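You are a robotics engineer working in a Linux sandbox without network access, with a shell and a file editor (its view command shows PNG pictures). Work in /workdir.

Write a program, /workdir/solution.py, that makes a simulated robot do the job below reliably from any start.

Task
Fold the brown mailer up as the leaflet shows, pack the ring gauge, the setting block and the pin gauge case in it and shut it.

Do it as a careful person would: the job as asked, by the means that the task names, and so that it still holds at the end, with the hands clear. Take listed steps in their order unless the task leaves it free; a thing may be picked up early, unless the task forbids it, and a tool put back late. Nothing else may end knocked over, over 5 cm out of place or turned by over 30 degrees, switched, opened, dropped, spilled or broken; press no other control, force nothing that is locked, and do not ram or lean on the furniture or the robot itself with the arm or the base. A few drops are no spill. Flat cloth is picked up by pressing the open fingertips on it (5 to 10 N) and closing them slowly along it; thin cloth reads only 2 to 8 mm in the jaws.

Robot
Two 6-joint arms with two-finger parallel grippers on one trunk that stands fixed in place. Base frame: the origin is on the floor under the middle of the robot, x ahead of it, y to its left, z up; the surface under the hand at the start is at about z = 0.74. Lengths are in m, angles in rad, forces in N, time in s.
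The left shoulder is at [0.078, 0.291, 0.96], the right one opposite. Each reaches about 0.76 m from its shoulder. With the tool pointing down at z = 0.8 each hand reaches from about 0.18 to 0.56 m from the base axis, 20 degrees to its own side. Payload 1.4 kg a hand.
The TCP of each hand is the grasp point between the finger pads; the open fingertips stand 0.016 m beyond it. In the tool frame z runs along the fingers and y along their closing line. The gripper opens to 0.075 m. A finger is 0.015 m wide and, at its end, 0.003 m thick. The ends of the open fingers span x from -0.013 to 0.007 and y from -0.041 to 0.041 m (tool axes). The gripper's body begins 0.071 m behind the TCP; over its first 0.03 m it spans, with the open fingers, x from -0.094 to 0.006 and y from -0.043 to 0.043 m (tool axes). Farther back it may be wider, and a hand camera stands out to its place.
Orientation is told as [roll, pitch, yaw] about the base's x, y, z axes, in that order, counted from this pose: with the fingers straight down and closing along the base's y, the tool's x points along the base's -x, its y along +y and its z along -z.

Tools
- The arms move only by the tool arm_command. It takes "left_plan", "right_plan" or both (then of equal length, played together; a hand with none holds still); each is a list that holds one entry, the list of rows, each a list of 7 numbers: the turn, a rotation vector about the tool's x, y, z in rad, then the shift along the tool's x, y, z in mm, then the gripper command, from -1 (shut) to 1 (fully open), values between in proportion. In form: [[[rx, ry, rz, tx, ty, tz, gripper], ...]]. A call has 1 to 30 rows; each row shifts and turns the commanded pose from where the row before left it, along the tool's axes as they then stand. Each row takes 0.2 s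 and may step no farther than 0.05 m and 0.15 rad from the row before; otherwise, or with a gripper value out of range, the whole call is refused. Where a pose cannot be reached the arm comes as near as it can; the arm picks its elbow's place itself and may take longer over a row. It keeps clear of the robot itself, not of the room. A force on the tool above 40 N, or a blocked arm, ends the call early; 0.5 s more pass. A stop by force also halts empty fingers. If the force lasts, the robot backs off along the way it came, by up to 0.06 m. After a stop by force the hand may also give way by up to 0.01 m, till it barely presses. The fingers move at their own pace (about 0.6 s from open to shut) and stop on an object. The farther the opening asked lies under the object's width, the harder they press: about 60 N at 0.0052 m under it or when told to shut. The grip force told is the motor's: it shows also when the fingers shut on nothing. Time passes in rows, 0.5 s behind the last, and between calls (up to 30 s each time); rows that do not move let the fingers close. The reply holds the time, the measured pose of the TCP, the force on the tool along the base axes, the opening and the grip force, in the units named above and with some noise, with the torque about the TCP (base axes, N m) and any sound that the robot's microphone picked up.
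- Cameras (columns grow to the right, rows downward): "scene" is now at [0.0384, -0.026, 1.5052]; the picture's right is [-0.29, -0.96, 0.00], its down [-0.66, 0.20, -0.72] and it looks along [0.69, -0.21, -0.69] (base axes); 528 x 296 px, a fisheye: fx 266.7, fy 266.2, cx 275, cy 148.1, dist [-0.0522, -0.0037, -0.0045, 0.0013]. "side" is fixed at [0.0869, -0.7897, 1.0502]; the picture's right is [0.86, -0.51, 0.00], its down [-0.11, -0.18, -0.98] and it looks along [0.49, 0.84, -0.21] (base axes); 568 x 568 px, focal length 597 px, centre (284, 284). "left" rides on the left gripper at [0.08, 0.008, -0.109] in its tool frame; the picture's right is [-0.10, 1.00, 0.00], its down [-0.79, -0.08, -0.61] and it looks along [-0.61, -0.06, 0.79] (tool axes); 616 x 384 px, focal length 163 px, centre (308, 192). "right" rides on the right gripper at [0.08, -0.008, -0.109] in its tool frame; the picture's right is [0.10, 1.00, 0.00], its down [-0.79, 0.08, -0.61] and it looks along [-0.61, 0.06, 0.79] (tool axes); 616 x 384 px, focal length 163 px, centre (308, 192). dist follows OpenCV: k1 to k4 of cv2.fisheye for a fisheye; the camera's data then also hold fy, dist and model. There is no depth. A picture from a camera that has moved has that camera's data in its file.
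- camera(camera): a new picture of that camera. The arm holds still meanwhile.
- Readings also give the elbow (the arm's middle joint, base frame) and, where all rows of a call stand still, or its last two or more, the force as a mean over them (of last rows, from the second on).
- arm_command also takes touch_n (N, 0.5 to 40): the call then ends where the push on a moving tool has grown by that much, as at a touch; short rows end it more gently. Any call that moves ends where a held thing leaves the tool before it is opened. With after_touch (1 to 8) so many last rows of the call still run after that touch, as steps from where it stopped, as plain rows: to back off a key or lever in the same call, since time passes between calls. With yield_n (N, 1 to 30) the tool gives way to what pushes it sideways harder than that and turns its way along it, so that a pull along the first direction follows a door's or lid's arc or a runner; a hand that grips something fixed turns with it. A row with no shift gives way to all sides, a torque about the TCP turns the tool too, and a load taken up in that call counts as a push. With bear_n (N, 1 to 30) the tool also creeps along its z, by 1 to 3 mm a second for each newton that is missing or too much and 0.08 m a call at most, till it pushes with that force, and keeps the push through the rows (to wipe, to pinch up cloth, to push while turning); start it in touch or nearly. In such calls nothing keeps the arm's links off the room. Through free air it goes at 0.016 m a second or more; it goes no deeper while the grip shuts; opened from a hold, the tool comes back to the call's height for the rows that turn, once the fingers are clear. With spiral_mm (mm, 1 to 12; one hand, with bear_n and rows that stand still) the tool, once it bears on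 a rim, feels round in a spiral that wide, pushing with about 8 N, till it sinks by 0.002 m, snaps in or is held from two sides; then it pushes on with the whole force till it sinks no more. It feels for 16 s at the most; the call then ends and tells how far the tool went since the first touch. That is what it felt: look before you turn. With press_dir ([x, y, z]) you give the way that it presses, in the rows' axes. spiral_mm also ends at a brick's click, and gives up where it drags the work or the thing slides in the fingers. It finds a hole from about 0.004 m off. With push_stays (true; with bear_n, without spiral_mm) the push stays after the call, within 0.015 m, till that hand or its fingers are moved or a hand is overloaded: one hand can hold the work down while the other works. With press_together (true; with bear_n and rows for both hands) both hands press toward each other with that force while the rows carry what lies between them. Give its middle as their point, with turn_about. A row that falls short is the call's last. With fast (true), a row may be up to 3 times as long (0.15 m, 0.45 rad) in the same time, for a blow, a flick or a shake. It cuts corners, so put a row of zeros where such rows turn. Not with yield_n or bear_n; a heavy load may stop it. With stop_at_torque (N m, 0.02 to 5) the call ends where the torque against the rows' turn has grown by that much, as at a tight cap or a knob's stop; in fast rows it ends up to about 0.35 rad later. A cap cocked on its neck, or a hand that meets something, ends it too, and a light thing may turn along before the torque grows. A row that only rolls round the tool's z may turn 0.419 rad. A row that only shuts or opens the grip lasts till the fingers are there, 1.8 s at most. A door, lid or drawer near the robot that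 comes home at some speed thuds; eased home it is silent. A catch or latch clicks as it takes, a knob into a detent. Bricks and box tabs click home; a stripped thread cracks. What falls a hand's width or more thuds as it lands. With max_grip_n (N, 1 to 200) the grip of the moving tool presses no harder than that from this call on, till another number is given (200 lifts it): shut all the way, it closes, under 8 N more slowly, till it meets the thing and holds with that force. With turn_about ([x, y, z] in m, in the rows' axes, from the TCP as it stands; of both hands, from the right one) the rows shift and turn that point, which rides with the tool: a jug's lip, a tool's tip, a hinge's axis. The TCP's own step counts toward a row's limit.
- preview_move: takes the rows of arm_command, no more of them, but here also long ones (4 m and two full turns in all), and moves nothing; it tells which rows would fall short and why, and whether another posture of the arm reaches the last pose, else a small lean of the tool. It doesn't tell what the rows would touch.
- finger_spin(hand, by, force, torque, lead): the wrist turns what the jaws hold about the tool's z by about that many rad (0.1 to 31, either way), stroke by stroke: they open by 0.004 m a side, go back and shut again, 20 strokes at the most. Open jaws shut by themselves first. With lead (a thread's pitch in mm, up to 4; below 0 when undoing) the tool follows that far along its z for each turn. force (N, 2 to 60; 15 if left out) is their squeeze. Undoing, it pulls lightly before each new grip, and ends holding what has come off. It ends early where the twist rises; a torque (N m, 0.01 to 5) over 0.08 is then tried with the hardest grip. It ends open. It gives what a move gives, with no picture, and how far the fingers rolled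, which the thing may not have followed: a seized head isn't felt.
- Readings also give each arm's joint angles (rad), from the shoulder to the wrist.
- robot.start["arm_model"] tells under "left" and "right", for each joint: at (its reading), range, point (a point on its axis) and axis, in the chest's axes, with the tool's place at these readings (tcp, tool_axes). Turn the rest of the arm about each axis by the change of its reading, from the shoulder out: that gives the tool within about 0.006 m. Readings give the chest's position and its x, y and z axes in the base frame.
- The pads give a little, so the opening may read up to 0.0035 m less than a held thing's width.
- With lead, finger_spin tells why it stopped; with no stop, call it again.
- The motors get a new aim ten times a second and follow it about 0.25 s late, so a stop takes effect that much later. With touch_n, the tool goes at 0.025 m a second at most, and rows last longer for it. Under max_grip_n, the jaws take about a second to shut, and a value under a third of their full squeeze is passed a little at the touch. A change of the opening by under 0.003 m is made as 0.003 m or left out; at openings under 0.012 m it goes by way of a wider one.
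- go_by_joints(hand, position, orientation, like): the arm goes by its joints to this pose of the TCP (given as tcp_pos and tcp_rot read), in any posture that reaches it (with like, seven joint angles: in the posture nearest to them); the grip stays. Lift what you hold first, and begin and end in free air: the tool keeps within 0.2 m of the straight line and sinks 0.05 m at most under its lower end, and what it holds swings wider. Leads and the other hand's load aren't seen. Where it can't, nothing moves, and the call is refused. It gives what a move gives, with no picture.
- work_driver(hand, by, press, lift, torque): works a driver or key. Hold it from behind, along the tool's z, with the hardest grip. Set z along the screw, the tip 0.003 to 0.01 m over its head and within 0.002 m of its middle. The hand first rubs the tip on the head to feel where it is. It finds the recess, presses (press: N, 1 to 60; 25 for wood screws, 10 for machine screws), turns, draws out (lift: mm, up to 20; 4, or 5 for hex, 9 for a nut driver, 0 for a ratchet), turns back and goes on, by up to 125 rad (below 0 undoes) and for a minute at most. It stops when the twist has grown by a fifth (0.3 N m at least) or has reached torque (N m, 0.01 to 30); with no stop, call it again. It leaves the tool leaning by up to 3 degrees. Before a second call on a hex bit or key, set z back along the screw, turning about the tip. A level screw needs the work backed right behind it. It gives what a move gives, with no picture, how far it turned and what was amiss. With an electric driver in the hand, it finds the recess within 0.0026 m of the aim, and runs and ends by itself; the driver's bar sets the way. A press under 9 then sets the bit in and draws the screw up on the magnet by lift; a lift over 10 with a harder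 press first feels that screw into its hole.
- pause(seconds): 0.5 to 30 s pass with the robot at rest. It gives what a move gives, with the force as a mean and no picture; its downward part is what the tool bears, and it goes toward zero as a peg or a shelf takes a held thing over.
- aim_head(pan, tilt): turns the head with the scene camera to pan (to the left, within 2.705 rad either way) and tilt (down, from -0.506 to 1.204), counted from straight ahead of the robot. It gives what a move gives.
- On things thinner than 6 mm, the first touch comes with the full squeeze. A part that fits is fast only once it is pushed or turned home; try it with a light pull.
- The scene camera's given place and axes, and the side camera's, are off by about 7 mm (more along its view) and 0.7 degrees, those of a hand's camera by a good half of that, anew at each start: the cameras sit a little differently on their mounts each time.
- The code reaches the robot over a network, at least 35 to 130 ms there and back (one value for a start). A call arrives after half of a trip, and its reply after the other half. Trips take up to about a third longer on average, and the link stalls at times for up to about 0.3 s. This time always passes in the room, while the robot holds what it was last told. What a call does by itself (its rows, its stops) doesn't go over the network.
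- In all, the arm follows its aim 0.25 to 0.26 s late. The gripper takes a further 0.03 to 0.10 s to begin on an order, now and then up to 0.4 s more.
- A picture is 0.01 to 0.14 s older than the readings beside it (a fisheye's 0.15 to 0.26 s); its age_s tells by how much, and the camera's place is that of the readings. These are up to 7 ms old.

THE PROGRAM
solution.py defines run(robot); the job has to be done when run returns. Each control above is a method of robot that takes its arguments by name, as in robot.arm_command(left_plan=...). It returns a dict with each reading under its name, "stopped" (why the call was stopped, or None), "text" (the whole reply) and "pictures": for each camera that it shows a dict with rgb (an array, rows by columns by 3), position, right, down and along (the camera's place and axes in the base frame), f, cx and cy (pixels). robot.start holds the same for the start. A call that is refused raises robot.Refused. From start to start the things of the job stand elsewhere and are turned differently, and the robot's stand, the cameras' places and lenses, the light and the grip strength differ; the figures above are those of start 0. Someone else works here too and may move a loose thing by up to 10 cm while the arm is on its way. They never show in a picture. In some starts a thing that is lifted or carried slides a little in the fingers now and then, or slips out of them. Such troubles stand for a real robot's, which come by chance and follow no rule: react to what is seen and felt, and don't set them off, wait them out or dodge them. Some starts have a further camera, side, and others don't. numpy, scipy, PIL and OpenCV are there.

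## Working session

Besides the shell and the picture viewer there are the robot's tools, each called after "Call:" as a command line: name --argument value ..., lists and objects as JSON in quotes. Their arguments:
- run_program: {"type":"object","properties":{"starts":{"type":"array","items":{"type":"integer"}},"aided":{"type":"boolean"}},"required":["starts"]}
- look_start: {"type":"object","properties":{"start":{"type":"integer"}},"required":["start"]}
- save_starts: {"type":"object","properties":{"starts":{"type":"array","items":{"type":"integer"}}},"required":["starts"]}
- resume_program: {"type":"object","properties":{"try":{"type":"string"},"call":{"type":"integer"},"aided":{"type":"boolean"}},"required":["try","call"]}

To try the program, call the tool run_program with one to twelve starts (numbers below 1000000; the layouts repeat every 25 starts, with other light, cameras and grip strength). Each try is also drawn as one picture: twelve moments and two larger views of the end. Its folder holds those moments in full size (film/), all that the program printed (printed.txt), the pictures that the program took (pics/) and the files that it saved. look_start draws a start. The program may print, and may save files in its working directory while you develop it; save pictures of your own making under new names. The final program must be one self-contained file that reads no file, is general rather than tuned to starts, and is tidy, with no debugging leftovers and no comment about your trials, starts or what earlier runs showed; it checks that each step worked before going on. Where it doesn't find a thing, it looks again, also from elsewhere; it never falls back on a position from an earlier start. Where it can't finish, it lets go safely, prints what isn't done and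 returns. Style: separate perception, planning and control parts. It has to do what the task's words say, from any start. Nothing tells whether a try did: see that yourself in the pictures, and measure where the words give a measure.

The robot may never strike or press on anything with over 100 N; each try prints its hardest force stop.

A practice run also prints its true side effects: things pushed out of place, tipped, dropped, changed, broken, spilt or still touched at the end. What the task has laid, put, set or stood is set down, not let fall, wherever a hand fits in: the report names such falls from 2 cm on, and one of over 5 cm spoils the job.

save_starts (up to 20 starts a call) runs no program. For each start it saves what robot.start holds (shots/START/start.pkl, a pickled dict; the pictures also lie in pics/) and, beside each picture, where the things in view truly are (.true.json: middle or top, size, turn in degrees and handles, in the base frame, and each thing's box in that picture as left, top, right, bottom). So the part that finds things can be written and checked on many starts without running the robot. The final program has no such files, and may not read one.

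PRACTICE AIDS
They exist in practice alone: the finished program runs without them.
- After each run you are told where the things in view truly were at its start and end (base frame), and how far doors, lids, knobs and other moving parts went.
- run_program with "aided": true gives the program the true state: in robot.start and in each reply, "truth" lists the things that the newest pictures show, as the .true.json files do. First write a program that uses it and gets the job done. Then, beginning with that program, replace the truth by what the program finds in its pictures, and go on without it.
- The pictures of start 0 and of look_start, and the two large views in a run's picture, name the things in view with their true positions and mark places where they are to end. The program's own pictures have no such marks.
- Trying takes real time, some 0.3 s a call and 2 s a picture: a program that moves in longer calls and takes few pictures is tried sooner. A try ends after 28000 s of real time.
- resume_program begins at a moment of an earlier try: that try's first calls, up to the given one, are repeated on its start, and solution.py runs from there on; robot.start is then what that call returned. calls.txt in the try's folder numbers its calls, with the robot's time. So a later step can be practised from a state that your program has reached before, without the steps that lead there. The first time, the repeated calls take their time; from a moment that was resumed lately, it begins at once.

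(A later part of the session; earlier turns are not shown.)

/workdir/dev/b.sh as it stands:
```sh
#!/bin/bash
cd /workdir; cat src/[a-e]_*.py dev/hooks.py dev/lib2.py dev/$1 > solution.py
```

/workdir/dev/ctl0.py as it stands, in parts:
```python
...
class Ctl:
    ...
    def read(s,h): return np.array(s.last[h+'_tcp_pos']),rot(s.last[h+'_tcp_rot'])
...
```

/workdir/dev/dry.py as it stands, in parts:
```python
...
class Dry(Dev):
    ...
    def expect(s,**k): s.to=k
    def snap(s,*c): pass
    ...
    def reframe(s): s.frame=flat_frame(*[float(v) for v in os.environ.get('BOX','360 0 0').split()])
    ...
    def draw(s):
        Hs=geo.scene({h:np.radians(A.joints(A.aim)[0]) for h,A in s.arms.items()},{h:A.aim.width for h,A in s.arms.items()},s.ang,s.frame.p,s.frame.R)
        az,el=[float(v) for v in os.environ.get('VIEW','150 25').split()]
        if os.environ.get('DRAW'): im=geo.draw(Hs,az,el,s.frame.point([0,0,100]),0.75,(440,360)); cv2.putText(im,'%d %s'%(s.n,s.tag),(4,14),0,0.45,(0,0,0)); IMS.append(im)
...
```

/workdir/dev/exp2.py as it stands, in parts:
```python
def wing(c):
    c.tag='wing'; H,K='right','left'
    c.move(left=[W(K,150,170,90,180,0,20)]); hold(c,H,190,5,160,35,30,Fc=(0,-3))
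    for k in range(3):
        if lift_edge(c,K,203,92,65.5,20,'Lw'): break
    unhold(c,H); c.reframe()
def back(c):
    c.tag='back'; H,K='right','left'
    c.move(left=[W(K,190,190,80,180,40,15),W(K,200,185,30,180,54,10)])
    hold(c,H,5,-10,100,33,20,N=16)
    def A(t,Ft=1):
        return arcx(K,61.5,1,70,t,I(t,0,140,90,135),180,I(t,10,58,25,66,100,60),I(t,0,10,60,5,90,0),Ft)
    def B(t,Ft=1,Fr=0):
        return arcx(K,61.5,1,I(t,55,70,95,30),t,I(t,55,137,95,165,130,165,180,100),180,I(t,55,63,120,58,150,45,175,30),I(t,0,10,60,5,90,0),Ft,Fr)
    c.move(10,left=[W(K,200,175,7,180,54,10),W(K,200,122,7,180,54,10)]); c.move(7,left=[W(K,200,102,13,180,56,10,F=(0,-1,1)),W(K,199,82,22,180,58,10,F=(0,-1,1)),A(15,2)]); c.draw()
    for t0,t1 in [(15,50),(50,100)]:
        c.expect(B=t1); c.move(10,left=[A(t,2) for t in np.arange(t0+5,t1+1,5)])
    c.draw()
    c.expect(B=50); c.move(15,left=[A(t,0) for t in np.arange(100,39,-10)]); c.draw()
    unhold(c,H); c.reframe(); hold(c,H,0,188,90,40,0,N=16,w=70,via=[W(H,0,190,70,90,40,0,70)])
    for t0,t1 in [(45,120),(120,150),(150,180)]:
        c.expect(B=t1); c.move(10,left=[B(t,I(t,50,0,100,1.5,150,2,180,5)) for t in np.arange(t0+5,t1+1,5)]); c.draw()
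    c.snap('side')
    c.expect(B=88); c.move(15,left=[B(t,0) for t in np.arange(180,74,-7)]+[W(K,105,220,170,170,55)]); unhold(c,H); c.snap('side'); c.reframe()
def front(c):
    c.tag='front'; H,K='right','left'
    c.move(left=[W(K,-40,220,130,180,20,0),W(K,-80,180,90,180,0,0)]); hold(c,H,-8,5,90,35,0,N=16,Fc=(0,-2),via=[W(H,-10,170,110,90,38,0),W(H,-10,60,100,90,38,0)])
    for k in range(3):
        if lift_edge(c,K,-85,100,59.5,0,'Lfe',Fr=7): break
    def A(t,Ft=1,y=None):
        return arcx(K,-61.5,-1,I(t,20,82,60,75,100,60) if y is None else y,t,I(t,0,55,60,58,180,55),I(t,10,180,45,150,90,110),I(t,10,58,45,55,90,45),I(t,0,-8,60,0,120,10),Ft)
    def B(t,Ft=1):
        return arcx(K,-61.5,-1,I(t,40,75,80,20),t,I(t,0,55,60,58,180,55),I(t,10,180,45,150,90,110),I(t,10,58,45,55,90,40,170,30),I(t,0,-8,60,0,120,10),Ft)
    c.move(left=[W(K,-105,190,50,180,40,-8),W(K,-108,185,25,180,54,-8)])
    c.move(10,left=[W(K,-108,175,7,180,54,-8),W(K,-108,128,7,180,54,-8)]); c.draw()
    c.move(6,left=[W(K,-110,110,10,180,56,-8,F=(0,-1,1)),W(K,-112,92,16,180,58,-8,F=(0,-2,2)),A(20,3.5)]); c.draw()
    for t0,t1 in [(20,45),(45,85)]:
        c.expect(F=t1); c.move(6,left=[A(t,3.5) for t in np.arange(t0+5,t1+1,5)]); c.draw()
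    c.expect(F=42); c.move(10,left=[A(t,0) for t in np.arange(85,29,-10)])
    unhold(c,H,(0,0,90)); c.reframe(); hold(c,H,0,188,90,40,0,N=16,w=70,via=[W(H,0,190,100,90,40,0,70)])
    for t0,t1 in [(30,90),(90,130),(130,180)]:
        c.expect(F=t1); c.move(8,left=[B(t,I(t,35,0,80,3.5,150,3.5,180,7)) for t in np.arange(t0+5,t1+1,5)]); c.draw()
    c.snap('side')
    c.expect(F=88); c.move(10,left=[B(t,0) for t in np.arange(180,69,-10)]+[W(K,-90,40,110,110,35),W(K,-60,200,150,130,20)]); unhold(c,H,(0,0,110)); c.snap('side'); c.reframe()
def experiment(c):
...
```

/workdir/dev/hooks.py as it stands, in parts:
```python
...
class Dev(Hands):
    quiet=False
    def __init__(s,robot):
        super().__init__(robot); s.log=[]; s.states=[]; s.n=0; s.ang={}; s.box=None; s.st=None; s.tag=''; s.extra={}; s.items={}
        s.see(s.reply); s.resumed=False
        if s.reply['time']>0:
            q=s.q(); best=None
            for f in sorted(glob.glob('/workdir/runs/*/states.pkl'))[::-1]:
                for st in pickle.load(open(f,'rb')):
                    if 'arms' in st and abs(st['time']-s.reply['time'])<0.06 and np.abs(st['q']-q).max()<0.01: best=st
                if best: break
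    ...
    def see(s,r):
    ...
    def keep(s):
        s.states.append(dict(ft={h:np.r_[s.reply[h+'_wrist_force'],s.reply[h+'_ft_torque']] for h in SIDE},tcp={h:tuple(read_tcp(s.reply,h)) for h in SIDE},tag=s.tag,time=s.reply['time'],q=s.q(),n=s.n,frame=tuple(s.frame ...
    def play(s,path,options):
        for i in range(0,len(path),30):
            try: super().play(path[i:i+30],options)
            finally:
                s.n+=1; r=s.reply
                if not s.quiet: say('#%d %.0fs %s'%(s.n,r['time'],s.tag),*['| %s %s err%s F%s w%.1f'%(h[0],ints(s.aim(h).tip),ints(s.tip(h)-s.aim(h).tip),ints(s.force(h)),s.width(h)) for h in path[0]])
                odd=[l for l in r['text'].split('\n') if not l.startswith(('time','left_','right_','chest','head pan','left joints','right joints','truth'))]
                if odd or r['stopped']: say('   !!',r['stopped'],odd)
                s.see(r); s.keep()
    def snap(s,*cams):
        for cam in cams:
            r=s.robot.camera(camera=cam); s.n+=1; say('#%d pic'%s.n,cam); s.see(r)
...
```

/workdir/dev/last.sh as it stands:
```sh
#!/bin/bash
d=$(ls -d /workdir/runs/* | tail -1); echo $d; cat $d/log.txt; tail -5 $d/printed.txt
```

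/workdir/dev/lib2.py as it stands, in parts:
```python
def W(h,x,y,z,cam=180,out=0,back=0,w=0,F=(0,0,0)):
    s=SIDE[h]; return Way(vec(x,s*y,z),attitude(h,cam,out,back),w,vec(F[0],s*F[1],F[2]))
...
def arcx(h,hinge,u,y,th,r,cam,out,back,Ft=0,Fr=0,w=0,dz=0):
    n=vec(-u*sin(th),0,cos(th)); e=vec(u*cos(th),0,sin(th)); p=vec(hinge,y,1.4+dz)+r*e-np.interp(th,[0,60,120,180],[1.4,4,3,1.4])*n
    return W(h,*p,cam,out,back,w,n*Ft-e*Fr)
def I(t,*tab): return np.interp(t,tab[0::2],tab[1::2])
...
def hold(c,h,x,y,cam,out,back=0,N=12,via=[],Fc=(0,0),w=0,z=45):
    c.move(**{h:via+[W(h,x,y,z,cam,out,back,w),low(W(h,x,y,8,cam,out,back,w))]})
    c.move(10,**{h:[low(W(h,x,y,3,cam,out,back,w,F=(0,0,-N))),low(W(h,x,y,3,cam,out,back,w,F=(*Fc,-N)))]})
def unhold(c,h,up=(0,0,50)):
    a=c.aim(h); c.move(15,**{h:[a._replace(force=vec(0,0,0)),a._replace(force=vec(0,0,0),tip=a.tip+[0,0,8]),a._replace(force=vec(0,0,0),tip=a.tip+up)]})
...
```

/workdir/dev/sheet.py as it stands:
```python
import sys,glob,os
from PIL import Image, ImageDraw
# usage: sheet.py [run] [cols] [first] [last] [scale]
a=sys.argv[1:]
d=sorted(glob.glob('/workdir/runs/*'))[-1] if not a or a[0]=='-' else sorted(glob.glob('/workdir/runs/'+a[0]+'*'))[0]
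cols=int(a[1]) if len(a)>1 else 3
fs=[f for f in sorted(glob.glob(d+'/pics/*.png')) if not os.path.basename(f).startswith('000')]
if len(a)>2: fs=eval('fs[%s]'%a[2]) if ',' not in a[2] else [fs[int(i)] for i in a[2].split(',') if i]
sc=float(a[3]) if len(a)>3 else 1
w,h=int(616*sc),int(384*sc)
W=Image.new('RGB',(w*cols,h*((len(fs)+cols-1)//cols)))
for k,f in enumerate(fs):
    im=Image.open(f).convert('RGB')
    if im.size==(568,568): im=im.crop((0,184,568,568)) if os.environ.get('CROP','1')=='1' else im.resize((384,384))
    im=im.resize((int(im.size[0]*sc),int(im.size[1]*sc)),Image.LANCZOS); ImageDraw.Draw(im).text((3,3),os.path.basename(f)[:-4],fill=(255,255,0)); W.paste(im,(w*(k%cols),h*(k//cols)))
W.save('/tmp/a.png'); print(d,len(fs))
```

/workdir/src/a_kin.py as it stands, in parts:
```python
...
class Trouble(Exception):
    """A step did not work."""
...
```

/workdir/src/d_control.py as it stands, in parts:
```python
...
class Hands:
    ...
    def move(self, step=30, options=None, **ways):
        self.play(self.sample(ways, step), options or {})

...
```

```bash
cd /workdir/dev; ./last.sh
```

```text
/workdir/runs/029_start2
        box (369 5 0) z1 t0 Lw=25
restored /workdir/runs/026_start2/states.pkl 14
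#15 34s back | l (200 185 30) err(0 -1 1) F(-8 -2 2) w0.0
#16 37s back | r (5 10 13) err(-3 -2 -3) F(0 -1 2) w0.0
#17 39s back | r (5 10 8) err(-7 -8 -5) F(-4 -5 25) w0.0
        box (369 5 0) z0 t0 Lw=25
#18 42s back | l (200 122 7) err(-2 4 -5) F(4 2 -1) w0.0
        box (369 5 0) z0 t0 Lw=32
#19 44s back | l (196 70 35) err(6 17 -9) F(-1 4 -4) w0.0
        box (371 4 -2) z0 t0 B=9 Lw=50 Lid=3
#20 48s back | l (152 70 104) err(6 15 -7) F(6 3 -2) w0.0
        box (372 3 -3) z0 t0 B=46 Lw=39 Lid=7
#21 52s back | l (41 70 135) err(9 2 -4) F(10 0 -1) w0.0
        box (372 3 -3) z0 t0 B=101 Lw=25 T=-3
#22 55s back | l (169 70 88) err(2 0 3) F(-5 -2 2) w0.0
        box (372 4 -3) z0 t0 B=52 Lw=26 Lid=2 T=-1
#23 58s back | r (5 10 58) err(3 -1 1) F(0 0 -2) w0.0
        box (370 2 -2) z0 t0 B=51 Lw=26 Lid=2 T=-1
#24 60s back | r (0 -188 12) err(-5 0 -2) F(-1 0 3) w70.0
        box (369 2 -2) z1 t0 B=51 Lw=26 Lid=2 T=-1
#25 62s back | r (0 -188 7) err(-10 -3 -4) F(-2 -2 21) w70.0
#26 69s back | l (-12 30 149) err(-3 1 -3) F(6 0 -1) w0.0
        box (368 2 -2) z1 t0 B=118 Rfe=1 Rbe=-1 Ri=1 Lw=25 Lid=5 T=-1 Rw=-6
#27 70s back | l (-18 30 146) err(-4 1 -2) F(6 1 0) w0.0
        box (368 2 -2) z1 t0 B=120 Rfe=1 Rbe=-1 Rt=-1 Ri=1 Lw=25 Lid=5 T=-1 Rw=-6
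#28 73s back | l (-58 30 73) err(-9 -1 1) F(1 0 3) w0.0
        box (368 2 -2) z1 t0 B=139 Rfe=1 Rbe=-5 Rt=-1 Ri=1 Lw=25 Lid=26 T=-1 Rw=-6
#29 76s back | l (-38 30 3) err(-28 0 22) F(-6 7 19) w0.0
        box (368 2 -2) z0 t0 B=141 Rbe=-10 Rt=-1 Ri=1 Lw=12 Lid=59 T=-14 Rw=-6
#30 pic side
#31 82s back | l (87 43 155) err(0 1 0) F(-4 -1 -1) w0.0
        box (368 2 -2) z1 t0 B=84 Rfe=1 Rbe=-1 Rt=-1 Ri=1 Lbe=-1 Lw=19 Lid=31 T=-1 Rw=-6
#32 86s back | l (105 220 170) err(0 1 0) F(-7 -4 0) w0.0
        box (368 2 -2) z0 t0 B=84 Rfe=1 Rbe=-1 Rt=-1 Ri=1 Lbe=-1 Lw=19 Rw=-6
#33 88s back | r (0 -188 57) err(0 2 2) F(0 0 -1) w70.0
        box (368 2 -2) z0 t0 B=84 Rfe=1 Rbe=-1 Lbe=-1 Lw=19 Lid=31 Rw=-6
#34 pic side
#35 92s front | l (-80 180 90) err(-2 1 -1) F(1 1 2) w0.0
        box (368 2 -2) z0 t0 Rfe=1 Rbe=-1 Lw=19 Rw=-6
#36 94s front | r (-8 -5 12) err(-3 -1 -2) F(-1 -1 2) w0.0
        box (378 80 2) z0 t0 B=82 Rfe=1 Rbe=-1 Lw=19 Rw=-6
#37 96s front | r (-8 -5 7) err(-7 -7 -4) F(-3 -6 22) w0.0
        box (378 81 2) z0 t0 B=82 Rfe=1 Rbe=-1 Lw=19 Rw=-6
#38 98s front | l (-85 133 12) err(-3 6 2) F(0 3 2) w70.4
   !! None ['the left wrist leant on something, up to 11 N']
        box (379 80 1) z3 t1 B=40 Rfe=2 Rbe=-1 Ro=2 Rw=-6
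#39 101s front | l (-85 125 4) err(2 11 5) F(-2 10 10) w70.7
   !! None ['the left wrist leant on something, up to 12 N']
        box (380 79 1) z2 t1 B=35 Lfe=-4 Rfe=2 Rbe=-1 Ro=2 Rw=-6
#40 103s front | l (-85 118 39) err(4 -27 12) F(3 -1 -2) w70.4
   !! None ['the left wrist leant on something, up to 14 N']
        box (380 79 1) z0 t0 B=55 Lfe=1 Rfe=1 Rbe=-1 Ro=1 Lid=74 T=2 Rw=-6
   SLIP
#41 104s front | l (-85 118 69) err(0 -3 4) F(0 0 -1) w70.4
        box (380 79 1) z0 t0 B=64 Lfe=1 Rfe=1 Rbe=-1 T=2 Rw=-6
#42 106s front | l (-85 133 12) err(-1 1 2) F(-1 0 3) w70.4
        box (380 79 1) z0 t0 B=40 Lfe=1 Rfe=1 Rbe=-1 Rw=-6
#43 109s front | l (-85 125 4) err(5 1 3) F(-3 8 7) w70.7
   !! None ['the left wrist leant on something, up to 7 N']
        box (380 79 1) z0 t0 B=34 Lfe=1 Rfe=1 Rbe=-1 Rw=-6
#44 112s front | l (-85 118 39) err(8 -29 12) F(3 -2 -2) w70.4
   !! None ['the left wrist leant on something, up to 5 N']
        box (381 80 1) z0 t0 B=55 Lfe=1 Rfe=1 Rbe=-1 Lid=74 T=2 Rw=-6
   SLIP
#45 113s front | l (-85 118 69) err(0 -3 4) F(0 0 -2) w70.4
        box (381 80 1) z0 t0 B=61 Lfe=1 Rfe=1 Rbe=-1 T=2 Rw=-6
#46 114s front | l (-85 133 12) err(0 0 3) F(0 0 2) w70.4
        box (381 80 1) z0 t0 B=40 Lfe=1 Rfe=1 Rbe=-1 Rw=-6
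#47 118s front | l (-85 125 4) err(6 -2 3) F(-2 6 6) w70.6
   !! None ['the left wrist leant on something, up to 7 N']
        box (381 80 1) z0 t0 B=34 Lfe=1 Rfe=1 Rbe=-1 Rw=-6
#48 120s front | l (-85 118 39) err(8 -29 11) F(1 -1 -1) w70.4
   !! None ['the left wrist leant on something, up to 5 N']
        box (381 80 1) z0 t0 B=55 Lfe=1 Rfe=1 Rbe=-1 Lid=74 T=2 Rw=-6
   SLIP
#49 121s front | l (-85 118 69) err(-1 -2 4) F(0 0 -2) w70.4
        box (381 80 1) z0 t0 B=61 Lfe=1 Rfe=1 Rbe=-1 T=2 Rw=-6
#50 123s front | l (-108 185 25) err(2 0 0) F(-2 -2 3) w0.0
        box (381 80 1) z0 t0 B=61 Lfe=1 Rfe=1 Rbe=-1 Rw=-6
#51 126s front | l (-108 128 7) err(-2 0 2) F(-1 0 1) w0.0
        box (381 80 0) z0 t0 B=61 Lfe=1 Rfe=1 Rbe=-1 Lid=63 Rw=-6
#52 128s front | l (-115 82 18) err(6 -2 11) F(0 2 -2) w0.0
   !! None ['the right forearm leant on something, up to 7 N']
        box (387 79 -2) z1 t0 B=63 Lfe=1 Rfe=1 Rbe=-1 Lid=57 Rw=-6
#53 131s front | l (-104 78 40) err(18 -4 10) F(1 0 -3) w0.0
        box (387 79 -2) z0 t0 B=62 Lfe=1 Rfe=1 Rbe=-1 Lid=59 Rw=-6
#54 135s front | l (-70 66 58) err(26 -2 11) F(1 0 -1) w0.0
   !! None ['the right forearm leant on something, up to 8 N']
        box (393 80 -6) z0 t0 B=63 Lfe=1 Rfe=1 Rbe=-1 Lid=58 T=-1 Rw=-6
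#55 138s front | l (-110 79 32) err(1 0 0) F(-1 0 2) w0.0
        box (393 80 -6) z0 t0 B=63 Lfe=1 Rfe=1 Rbe=-1 Lid=58 Rw=-6
#56 142s front | r (-8 -5 97) err(-1 0 0) F(0 0 -2) w0.0
        box (392 81 -6) z0 t0 B=63 Lfe=1 Rfe=1 Rbe=-1 Lid=55 T=-1 Rw=-6
#57 144s front | r (0 -188 12) err(-4 -2 -2) F(-1 -1 1) w69.7
        box (392 81 -6) z0 t0 B=62 Lfe=1 Rfe=1 Rbe=-1 Lid=54 Rw=-6
#58 146s front | r (0 -188 7) err(-9 -6 -5) F(-3 -4 24) w69.7
        box (392 81 -6) z1 t0 B=62 Lfe=1 Rfe=1 Rbe=-1 Lid=54 Rw=-6
#59 152s front | l (-73 20 58) err(26 0 9) F(1 1 -1) w0.0
        box (392 81 -6) z1 t0 B=62 Lfe=1 Rfe=1 Rbe=-1 Lw=32 Lid=54
#60 154s front | l (-65 20 59) err(26 0 9) F(2 -1 -2) w0.0
#61 156s front | l (-27 20 46) err(22 4 6) F(-2 2 2) w0.0
        box (392 81 -6) z4 t2 B=48 Rfe=2 Rbe=-1 Ro=2 Lbe=-1 Lw=32 Lid=70
#62 158s front | l (-6 20 3) err(3 8 2) F(-5 3 11) w0.0
   !! None ['the left forearm leant on something, up to 6 N']
        box (392 81 -6) z0 t0 B=12 Lfe=1 Rfe=1 Rbe=1 Rt=-1 Ri=1 Lbe=-1 Lid=100
#63 pic side
        box (392 81 -6) z0 t0 B=11 Lfe=1 Rfe=1 Rbe=1 Rt=-1 Ri=1 Lbe=-1 Lid=100
#64 165s front | l (-90 40 110) err(1 1 2) F(2 0 -2) w0.0
        box (392 81 -6) z1 t0 Lfe=1 Rfe=1 Rbe=1 Rt=-1 Ri=1 Lw=32 Rw=-6
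#65 169s front | l (-60 200 150) err(0 2 -1) F(-3 -2 -1) w0.0
#66 173s front | r (0 -188 117) err(-2 2 3) F(-1 0 -1) w69.7
        box (393 82 -6) z0 t0 Lfe=1 Rfe=1 Rbe=1 Lw=32 Rw=-6
#67 pic side
```

```bash
cd /workdir/dev; CROP=0 python3 sheet.py - 3 : 1.3
```

```text
/workdir/runs/029_start2 4
```

View /tmp/a.png

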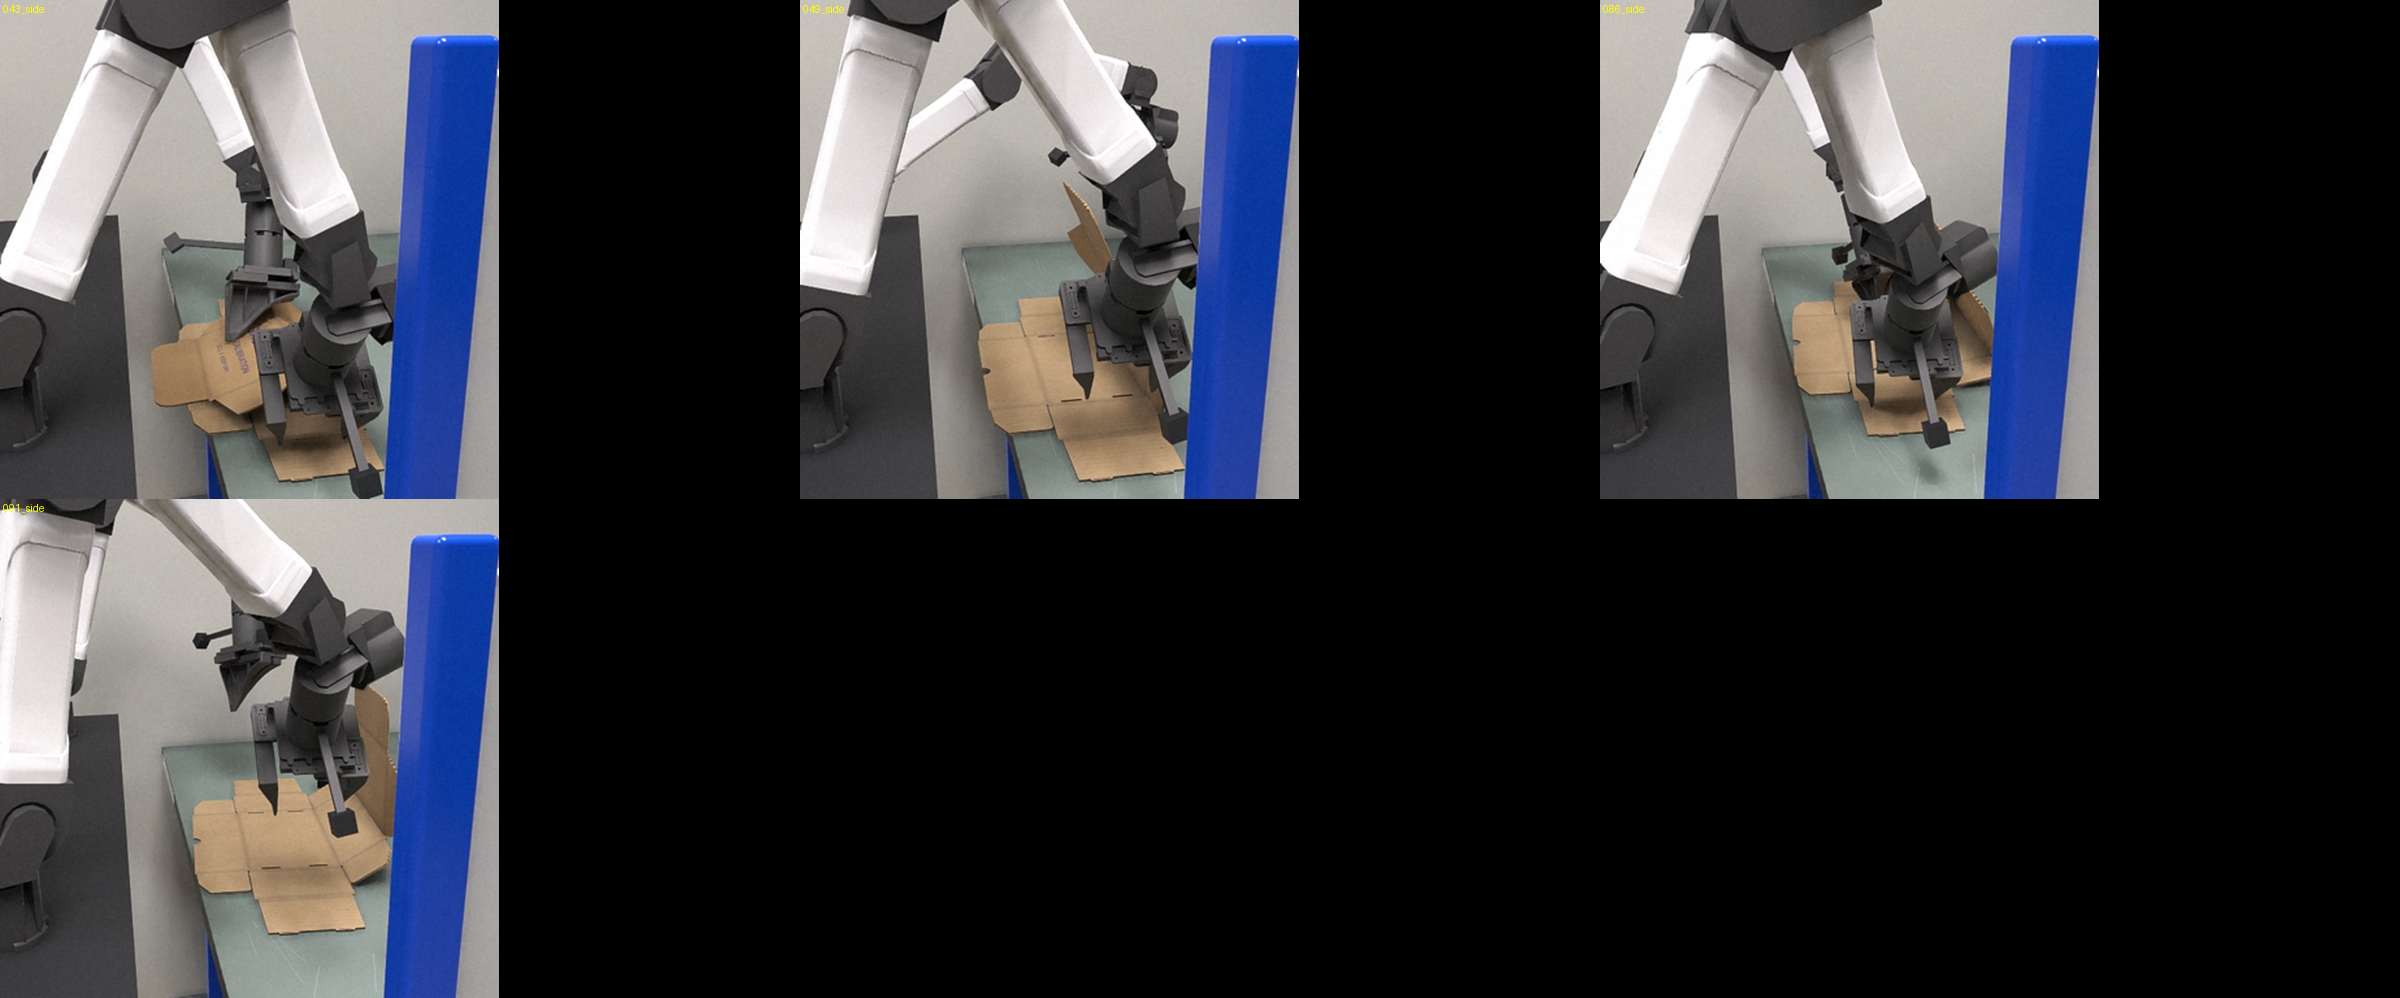

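```bash
cd /workdir/dev; python3 - <<'E'
s=open('exp2.py').read()
i=s.index("    for t0,t1 in [(45,120)"); j=s.index('def front')
s=s[:i]+'''    up=[B(t,I(t,50,0,100,1.5)) for t in np.arange(50,126,5)]
    def C(t,r,cam,out,back,Ft): return arcx(K,61.5,1,30,t,r,cam,out,back,Ft)
    slide=[C(130,155,145,48,0,1.5),C(133,120,110,36,0,2),C(134,85,100,30,-3,3),C(134,55,95,28,-5,4)]
    c.expect(B=125); c.move(10,left=up); c.draw(); c.expect(B=134); c.move(10,left=slide); c.draw()
    for t0,t1 in [(135,150),(150,165),(165,180)]:
        c.expect(B=t1); c.move(4,left=[C(t,55,95,28,-5,I(t,135,4,150,7,180,10)) for t in np.arange(t0+5,t1+1,5)])
    c.draw(); c.snap('side')
    c.expect(B=134); c.move(8,left=[C(t,55,95,28,-5,I(t,135,2,180,4)) for t in (170,155,140)]); c.move(15,left=slide[::-1])
    c.expect(B=80); c.move(15,left=[B(t,0) for t in np.arange(125,64,-10)]+[W(K,125,220,170,170,55)]); unhold(c,H,(-30,0,40)); c.snap('side'); c.reframe()
'''+s[j:]
s=s.replace("via=[W(H,-10,170,110,90,38,0),W(H,-10,60,100,90,38,0)])","via=[W(H,-45,170,60,90,38,10),W(H,-40,40,50,90,38,10)],z=30)")
s=s.replace("c.move(left=[W(K,-40,220,130,180,20,0)","c.move(left=[W(K,60,260,150,180,35,0),W(K,-60,220,130,180,20,0)")
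s=s.replace("unhold(c,H,(0,0,90)); c.reframe(); hold(c,H,0,188,90,40,0,N=16,w=70,via=[W(H,0,190,100,90,40,0,70)])","unhold(c,H,(0,0,20)); c.reframe(); hold(c,H,0,188,90,40,0,N=16,w=70,via=[W(H,-10,190,30,90,40,0,0),W(H,0,190,30,90,40,0,70)],z=25)")
open('exp2.py','w').write(s)
s=open('hooks.py').read()
s=s.replace("                s.see(r); s.keep()\n","                s.see(r); s.keep()\n            if s.guard and s.box and np.hypot(s.box[0]-s.frame.p[0],s.box[1]-s.frame.p[1])>s.guard: s.guard=0; raise Trouble('box moved')\n").replace("    quiet=False\n","    quiet=False; guard=0\n")
open('hooks.py','w').write(s)
E
sed -i 's/^    c.reframe()$/    c.reframe(); c.guard=25/' exp2.py; ./b.sh exp2.py; BOX="372 0 0" python3 dry.py
```

```text
13 back [9]: Lw l -1@8(-6 0 -12)
14 back [10]: Lw l -1@1(5 8 -12)
15 back [14]: Lid l 0@13(-13 -7 -12); Lw l -1@11(-17 0 -51)
16 back [20]: Lid l -1@6(-6 -8 -12); Lw l -1@16(7 -2 -18); Lid r 5@19(-94 -43 -71)
17 back [13]: Lid l -1@1(-2 -8 -12); Lw l -1@5(7 -8 -33)
21 back [33]: Lid l -1@10(7 -9 -29); T l -0@13(7 -17 -38); Lw l -1@8(7 -7 -25); Rw r 6@22(-92 -35 -55)
22 back [25]: Lid l 1@7(7 -4 -14); T l 6@7(7 -12 -27); Rw r 4@15(-92 42 -55)
26 back [7]: Rw r 5@6(-92 50 -55)
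28 back [31]: ik l 1@30(-8 59 45 87 36 -23); ik-cmd l 3@30; Lid l -1@6(7 0 -25); T l 1@6(7 -6 -22); Lw l -0@6(4 20 -48); Rw r 4@2(-92 35 -55)
39 front [8]: Lfe l -1@7(-20 1 -18)
40 front [11]: beam l 13@10(97 -20 -115); Lfe l -1@2(-23 7 -12)
41 front [10]: beam l 13@0(97 -20 -115); F l 4@9(7 -2 -14); Lfe l -1@9(7 5 -18)
42 front [16]: F l -1@13(7 7 -18); Lfe l -1@1(7 2 -14)
43 front [16]: F l -1@0(7 4 -14); Lfe l -1@15(-3 9 -20)
47 front [23]: F l -1@6(3 9 -18); Lfe l -1@2(-3 14 -31)
48 front [8]: F l 1@0(5 8 -12)
```

Call:
resume_program --try "026_start2" --call 14 --aided true

```text
start 2: the program ran to its end; ended at 94 s after 25 calls; force stops 0; side effects: mailer right inner is still touched; picture: runs/030_start2/film.png
truly, at the start (base frame, m): brown mailer middle [0.389, 0.031, 0.741], turned -88.0 degrees; ring gauge middle [0.727, 0.368, 0.748], turned -105.0 degrees; brown mailer inside top [0.393, 0.031, 0.743], turned -88.0 degrees; setting block middle [0.535, 0.274, 0.748], turned 149.0 degrees; pin gauge case middle [0.511, -0.377, 0.748], turned -105.0 degrees; brown mailer right front ear middle [0.297, -0.1, 0.741], turned to -0.0 degrees (shut 90.0, open 0.0); brown mailer front wall middle [0.292, 0.027, 0.741], turned to 0.0 degrees (shut 90.0, open 0.0); brown mailer right outer wall middle [0.394, -0.109, 0.741], turned to -0.0 degrees (shut 90.0, open 0.0); brown mailer right wall top middle [0.396, -0.149, 0.741], turned to 0.0 degrees (shut 90.0, open 0.0); brown mailer right inner wall middle [0.397, -0.188, 0.741], turned to 0.0 degrees (shut 90.0, open 0.0); brown mailer right back ear middle [0.491, -0.093, 0.741], turned to 0.0 degrees (shut 90.0, open 0.0); brown mailer left front ear middle [0.288,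 0.155, 0.741], turned to -0.0 degrees (shut 90.0, open 0.0); brown mailer back wall middle [0.488, 0.034, 0.741], turned to -0.0 degrees (shut 90.0, open 0.0); brown mailer left inner wall middle [0.382, 0.25, 0.741], turned to 0.0 degrees (shut 90.0, open 0.0); brown mailer left outer wall middle [0.385, 0.171, 0.741], turned to 0.0 degrees (shut 90.0, open 0.0); brown mailer left wall top middle [0.383, 0.211, 0.741], turned to 0.0 degrees (shut 90.0, open 0.0)
truly, at the end (base frame, m): brown mailer middle [0.367, 0.003, 0.742], turned -92.0 degrees; ring gauge middle [0.727, 0.368, 0.748], turned -105.0 degrees; brown mailer inside top [0.371, 0.003, 0.743], turned -92.0 degrees; setting block middle [0.535, 0.274, 0.748], turned 149.0 degrees; pin gauge case middle [0.511, -0.377, 0.748], turned -105.0 degrees; brown mailer right inner wall middle [0.36, -0.216, 0.741], turned to 0.7 degrees (shut 90.0, open 0.0); brown mailer right wall top middle [0.362, -0.177, 0.741], turned to -0.7 degrees (shut 90.0, open 0.0); brown mailer right outer wall middle [0.363, -0.137, 0.741], turned to -0.0 degrees (shut 90.0, open 0.0); brown mailer right back ear middle [0.436, -0.125, 0.777], turned to -24.4 degrees (shut 90.0, open 0.0); brown mailer right front ear middle [0.267, -0.122, 0.742], turned to 1.3 degrees (shut 90.0, open 0.0); brown mailer left lid wing middle [0.42, 0.118, 0.874], turned to 25.0 degrees (shut 90.0, open 0.0); brown mailer right lid wing middle [0.424, -0.119, 0.875], turned to -0.4 degrees (shut 90.0, open 0.0); brown mailer left back ear middle [0.444, 0.125, 0.777], turned to -24.4 degrees (shut 90.0, open 0.0); brown mailer back wall middle [0.429, 0.001, 0.778], turned to 89.6 degrees (shut 90.0, open 0.0); brown mailer front wall middle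 [0.269, 0.006, 0.742], turned to 0.1 degrees (shut 90.0, open 0.0); brown mailer left inner wall middle [0.374, 0.222, 0.742], turned to 0.0 degrees (shut 90.0, open 0.0)
truly, parts that move: brown mailer right front ear turns from 90 (shut) to 0 (open) degrees: -0 at the start, -0 to 1.4 on the way, 1.3 at the end; brown mailer front wall turns from 90 (shut) to 0 (open) degrees: 0 at the start, 0 to 0.1 on the way, 0.1 at the end; brown mailer right outer wall turns from 90 (shut) to 0 (open) degrees: -0 at the start, -0 to 0.1 on the way, -0 at the end; brown mailer right wall top turns from 90 (shut) to 0 (open) degrees: 0 at the start, -0.7 to 0.1 on the way, -0.7 at the end; brown mailer right inner wall turns from 90 (shut) to 0 (open) degrees: 0 at the start, 0 to 0.8 on the way, 0.7 at the end; brown mailer right back ear turns from 90 (shut) to 0 (open) degrees: 0 at the start, -44.2 to 0.1 on the way, -24.4 at the end; brown mailer left front ear turns from 90 (shut) to 0 (open) degrees: -0 at the start, -0 to -0 on the way, 0 at the end; brown mailer back wall turns from 90 (shut) to 0 (open) degrees: -0 at the start, -0.1 to 153.9 on the way, 89.6 at the end
```

```bash
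cd /workdir/dev; ./last.sh | tail -n +20
```

```text
#24 60s back | r (0 -188 12) err(-6 0 -2) F(-1 0 2) w70.0
#25 62s back | r (0 -188 7) err(-11 -4 -4) F(-2 -3 22) w69.9
        box (369 2 -3) z1 t0 B=51 Lw=26 Lid=2 T=-1
#26 69s back | l (-12 30 149) err(-3 1 -2) F(4 0 0) w0.0
        box (369 2 -2) z1 t0 B=118 Rfe=1 Rbe=-1 Rt=-1 Ri=1 Lw=25 Lid=5 T=-1
#27 70s back | l (-31 30 138) err(-3 1 -1) F(1 1 0) w0.0
        box (369 2 -2) z0 t0 B=125 Rfe=1 Rbe=-1 Rt=-1 Ri=1 Lw=25 Lid=5 T=-1
#28 76s back | l (25 30 43) err(-17 0 10) F(-3 1 7) w0.0
        box (369 2 -2) z0 t0 B=139 Rfe=1 Rbe=-6 Rt=-1 Ri=1 Lbe=-6 Lw=25 Lid=2
#29 78s back | l (15 30 31) err(-13 -2 15) F(4 1 16) w0.0
        box (369 2 -2) z0 t0 B=145 Rfe=1 Rbe=-17 Rt=-1 Ri=1 Lbe=-17 Lw=25 Lid=2
#30 79s back | l (9 30 17) err(-10 -2 22) F(1 2 22) w0.0
        box (369 2 -2) z0 t0 B=149 Rfe=1 Rbe=-28 Rt=-1 Ri=1 Lbe=-28 Lw=25 Lid=2
#31 81s back | l (6 30 3) err(-10 -2 31) F(-2 3 29) w0.0
        box (369 2 -2) z0 t0 B=154 Rfe=1 Rbe=-43 Rt=-1 Ri=1 Lbe=-43 Lw=25 Lid=2
#32 pic side
        box (369 2 -2) z0 t0 B=154 Rfe=1 Rbe=-44 Rt=-1 Ri=1 Lbe=-44 Lw=25 Lid=2
#33 83s back | l (21 30 39) err(-15 0 10) F(-5 2 3) w0.0
        box (369 2 -2) z0 t0 B=144 Rfe=1 Rbe=-28 Rt=-1 Ri=1 Lbe=-28 Lw=25 Lid=2
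#34 86s back | l (-36 30 122) err(-8 2 -3) F(0 0 0) w0.0
        box (367 3 -2) z0 t0 B=134 Rfe=1 Rbe=-24 Rt=-1 Ri=1 Lw=25 Lid=2
#35 93s back | l (125 205 166) err(-1 -1 0) F(-6 -2 0) w0.0
        box (367 3 -2) z1 t0 B=90 Rfe=1 Rbe=-24 Rt=-1 Ri=1 Lbe=-24 Lw=25
#36 94s back | l (125 204 166) err(0 0 0) F(-5 -2 0) w0.0
   !! None ['left hand out of reach, approached as far as the arm can: row 1 (row 1: joint 4 at its end (1 is at the shoulder); short by 0.016 m and 0.017 rad)']
TROUBLE a move fell short: out of reach
#37 pic left
#38 pic right
#39 pic side
```

```bash
cd /workdir/dev; python3 - <<'E'
s=open('exp2.py').read()
i=s.index("    up=[B(t"); j=s.index('def front')
s=s[:i]+'''    c.expect(B=138); c.move(12,left=[B(t,I(t,50,0,100,1.5)) for t in np.arange(50,142,7)]); c.draw()
    c.expect(B=78); c.move(18,left=[B(t,0) for t in np.arange(135,64,-10)]+[W(K,125,200,150,180,55,12),W(K,110,260,150,180,45,12)]); unhold(c,H,(-30,0,40)); c.snap('side'); c.reframe()
'''+s[j:]
s=s.replace("[(30,90),(90,130),(130,180)]","[(30,90),(90,140)]").replace("c.expect(F=88); c.move(10,left=[B(t,0) for t in np.arange(180,69,-10)]","c.expect(F=80); c.move(10,left=[B(t,0) for t in np.arange(130,59,-10)]")
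s=s.replace("W(K,60,260,150,180,35,0),","")
open('exp2.py','w').write(s)
E
./b.sh exp2.py; BOX="368 0 0" python3 dry.py | tail -n +6
```

```text
21 back [28]: Lid l -1@10(7 -14 -36); T l -1@10(7 -13 -40); Lw l -1@3(7 -7 -25); Rw r 4@24(-92 35 -55)
22 back [27]: Rw r 4@2(-92 43 -55)
33 front [8]: Lfe l -1@7(-20 1 -18)
34 front [11]: beam-cmd l 11@10(97 -20 -115); beam l 9@10(97 -20 -115); Lfe l -1@2(-23 7 -12)
35 front [10]: beam l 10@0(97 -20 -115); F l 4@9(7 -2 -14); Lfe l -1@9(7 5 -18)
36 front [16]: F l -1@13(7 7 -18); Lfe l -1@1(7 2 -14)
37 front [16]: F l -1@0(7 4 -14); Lfe l -1@15(-3 9 -20)
41 front [23]: F l -1@6(3 9 -18); Lfe l -1@2(-3 14 -31)
42 front [10]: F l 1@0(5 8 -12)
```

Call:
resume_program --try "026_start2" --call 14 --aided true

```text
start 2: the program ran to its end; ended at 142 s after 39 calls; force stops 0; side effects: none; picture: runs/031_start2/film.png
truly, at the start (base frame, m): brown mailer middle [0.389, 0.031, 0.741], turned -88.0 degrees; ring gauge middle [0.727, 0.368, 0.748], turned -105.0 degrees; brown mailer inside top [0.393, 0.031, 0.743], turned -88.0 degrees; setting block middle [0.535, 0.274, 0.748], turned 149.0 degrees; pin gauge case middle [0.511, -0.377, 0.748], turned -105.0 degrees; brown mailer right front ear middle [0.297, -0.1, 0.741], turned to -0.0 degrees (shut 90.0, open 0.0); brown mailer front wall middle [0.292, 0.027, 0.741], turned to 0.0 degrees (shut 90.0, open 0.0); brown mailer right outer wall middle [0.394, -0.109, 0.741], turned to -0.0 degrees (shut 90.0, open 0.0); brown mailer right wall top middle [0.396, -0.149, 0.741], turned to 0.0 degrees (shut 90.0, open 0.0); brown mailer right inner wall middle [0.397, -0.188, 0.741], turned to 0.0 degrees (shut 90.0, open 0.0); brown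 mailer right back ear middle [0.491, -0.093, 0.741], turned to 0.0 degrees (shut 90.0, open 0.0); brown mailer left front ear middle [0.288, 0.155, 0.741], turned to -0.0 degrees (shut 90.0, open 0.0); brown mailer back wall middle [0.488, 0.034, 0.741], turned to -0.0 degrees (shut 90.0, open 0.0); brown mailer left inner wall middle [0.382, 0.25, 0.741], turned to 0.0 degrees (shut 90.0, open 0.0); brown mailer left outer wall middle [0.385, 0.171, 0.741], turned to 0.0 degrees (shut 90.0, open 0.0); brown mailer left wall top middle [0.383, 0.211, 0.741], turned to 0.0 degrees (shut 90.0, open 0.0)
truly, at the end (base frame, m): brown mailer middle [0.368, 0.003, 0.742], turned -92.0 degrees; ring gauge middle [0.727, 0.368, 0.748], turned -105.0 degrees; brown mailer inside top [0.372, 0.003, 0.743], turned -92.0 degrees; setting block middle [0.535, 0.274, 0.748], turned 149.0 degrees; pin gauge case middle [0.511, -0.377, 0.748], turned -105.0 degrees; brown mailer right wall top middle [0.362, -0.177, 0.742], turned to -0.5 degrees (shut 90.0, open 0.0); brown mailer right inner wall middle [0.361, -0.216, 0.742], turned to 0.5 degrees (shut 90.0, open 0.0); brown mailer right outer wall middle [0.364, -0.137, 0.742], turned to 0.0 degrees (shut 90.0, open 0.0); brown mailer right back ear middle [0.442, -0.127, 0.772], turned to -1.2 degrees (shut 90.0, open 0.0); brown mailer right lid wing middle [0.49, -0.12, 0.858], turned to -6.3 degrees (shut 90.0, open 0.0); brown mailer left front ear middle [0.274, 0.122, 0.764], turned to 53.1 degrees (shut 90.0, open 0.0); brown mailer left inner wall middle [0.374, 0.222, 0.742], turned to -0.0 degrees (shut 90.0, open 0.0); brown mailer left wall top middle [0.373, 0.183, 0.742], turned to 0.1 degrees (shut 90.0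, open 0.0); brown mailer right front ear middle [0.267, -0.122, 0.742], turned to 1.2 degrees (shut 90.0, open 0.0); brown mailer left outer wall middle [0.372, 0.143, 0.742], turned to 0.0 degrees (shut 90.0, open 0.0); brown mailer left lid wing middle [0.484, 0.116, 0.865], turned to 25.0 degrees (shut 90.0, open 0.0)
truly, parts that move: brown mailer right front ear turns from 90 (shut) to 0 (open) degrees: -0 at the start, -0 to 1.3 on the way, 1.2 at the end; brown mailer front wall turns from 90 (shut) to 0 (open) degrees: 0 at the start, 0 to 1 on the way, -0 at the end; brown mailer right outer wall turns from 90 (shut) to 0 (open) degrees: -0 at the start, -0 to 0.2 on the way, 0 at the end; brown mailer right wall top turns from 90 (shut) to 0 (open) degrees: 0 at the start, -0.7 to 0.1 on the way, -0.5 at the end; brown mailer right inner wall turns from 90 (shut) to 0 (open) degrees: 0 at the start, 0 to 0.8 on the way, 0.5 at the end; brown mailer right back ear turns from 90 (shut) to 0 (open) degrees: 0 at the start, -2 to 0 on the way, -1.2 at the end; brown mailer left front ear turns from 90 (shut) to 0 (open) degrees: -0 at the start, -0 to 131.7 on the way, 53.1 at the end; brown mailer back wall turns from 90 (shut) to 0 (open) degrees: -0 at the start, -0.1 to 136.5 on the way, 62.2 at the end
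```

```bash
cd /workdir/dev; ./last.sh | tail -n +22
```

```text
#25 62s back | r (0 -188 7) err(-10 -3 -4) F(-3 -3 21) w69.9
#26 69s back | l (-54 30 98) err(-4 -1 1) F(0 0 3) w0.0
        box (367 2 -2) z1 t0 B=136 Rfe=1 Rbe=-2 Rt=-1 Ri=1 Lw=25 Lid=11 T=-1 Rw=-6
#27 75s back | l (110 260 150) err(-1 1 0) F(0 -1 -1) w0.0
        box (367 2 -2) z1 t0 B=62 Rfe=1 Rbe=-1 Rt=-1 Ri=1 Lbe=-1 Lw=25 Rw=-6
#28 77s back | r (-30 -188 47) err(-3 0 0) F(2 0 -1) w70.0
        box (367 2 -2) z0 t0 Rfe=1 Rbe=-1 Lbe=-1 Lw=25 Rw=-6
#29 pic side
#30 80s front | l (-80 180 90) err(-3 0 -3) F(0 2 0) w0.0
        box (367 2 -2) z0 t0 Rfe=1 Rbe=-1 Lbe=-1 Rw=-6
#31 82s front | r (-8 -5 12) err(-2 -2 -1) F(0 0 2) w0.0
        box (367 2 -2) z0 t0 B=62 Rfe=1 Rbe=-1 Lid=1
#32 84s front | r (-8 -5 7) err(-6 -4 -3) F(-2 -4 19) w0.0
#33 86s front | l (-85 133 12) err(-4 -1 -1) F(0 2 2) w70.4
        box (367 2 -2) z0 t0 B=62 Rfe=1 Rbe=-1 Lbe=-1
#34 89s front | l (-85 125 4) err(-5 3 -1) F(-3 7 6) w70.7
#35 92s front | l (-85 118 39) err(-3 -6 4) F(3 3 -1) w70.6
        box (367 2 -2) z0 t0 B=62 Lfe=32 Rfe=1 Rbe=-1 Lbe=-1
#36 93s front | l (-85 102 63) err(-3 -3 1) F(2 1 0) w70.6
        box (367 2 -2) z0 t0 B=62 Lfe=54 Rfe=1 Rbe=-1 Lid=1
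#37 97s front | l (-85 129 88) err(1 0 1) F(-1 0 -2) w70.4
        box (367 2 -2) z0 t0 B=62 Lfe=24 Rfe=1 Rbe=-1 Lid=1
#38 99s front | l (-108 185 25) err(-1 -1 0) F(-3 -2 2) w0.0
#39 101s front | l (-108 128 7) err(-3 0 0) F(-1 0 0) w0.0
        box (367 2 -2) z0 t0 B=62 Lfe=38 Rfe=1 Rbe=-1 Lid=1
#40 104s front | l (-115 82 18) err(3 -2 7) F(3 2 -2) w0.0
        box (367 2 -2) z0 t0 F=1 B=62 Lfe=132 Rfe=1 Rbe=-1 Lid=1
#41 107s front | l (-104 78 40) err(12 -4 7) F(3 1 -3) w0.0
        box (367 2 -2) z0 t0 F=1 B=62 Lfe=121 Rfe=1 Rbe=-1 Lid=1
#42 110s front | l (-70 66 58) err(26 -3 11) F(-1 1 -1) w0.0
        box (367 2 -2) z0 t0 F=1 B=62 Lfe=68 Rfe=1 Rbe=-1 Lbe=-1
#43 114s front | l (-110 79 32) err(1 -2 0) F(-2 0 2) w0.0
        box (367 2 -2) z0 t0 B=62 Lfe=52 Rfe=1 Rbe=-1 Lbe=-1 Lid=1
#44 116s front | r (-8 -5 27) err(-1 0 1) F(3 1 -2) w0.0
#45 119s front | r (0 -188 12) err(-4 1 -2) F(0 -1 2) w70.2
        box (367 2 -2) z0 t0 Lfe=52 Rfe=1 Rbe=-1 Rw=-6
#46 121s front | r (0 -188 7) err(-9 -2 -5) F(-3 -2 21) w70.2
        box (367 2 -2) z1 t0 Lfe=52 Rfe=1 Rbe=-1 Rw=-6
#47 126s front | l (-65 20 59) err(26 -5 12) F(1 1 -1) w0.0
        box (367 2 -2) z1 t0 B=62 Lfe=53 Rfe=1 Rbe=-1 Lbe=-1 Lid=1
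#48 129s front | l (-20 20 39) err(7 6 -5) F(-2 1 1) w0.0
        box (367 2 -2) z1 t0 B=62 Lfe=53 Rfe=1 Rbe=-1 Lbe=-1
#49 pic side
#50 136s front | l (-83 78 119) err(0 0 2) F(-1 -1 -1) w0.0
        box (367 2 -2) z1 t0 Lfe=53 Rfe=1 Rbe=-1 Lbe=-1 Rw=-6
#51 139s front | l (-60 200 150) err(-2 -1 -2) F(-3 0 -1) w0.0
        box (367 3 -2) z1 t0 Lfe=53 Rfe=1 Rbe=-1 Ri=1 Lw=25 Rw=-6
#52 142s front | r (0 -188 117) err(0 2 2) F(0 1 -2) w70.2
        box (368 3 -2) z1 t0 Lfe=53 Rfe=1 Rbe=-1 Lw=25 Rw=-6
#53 pic side
```

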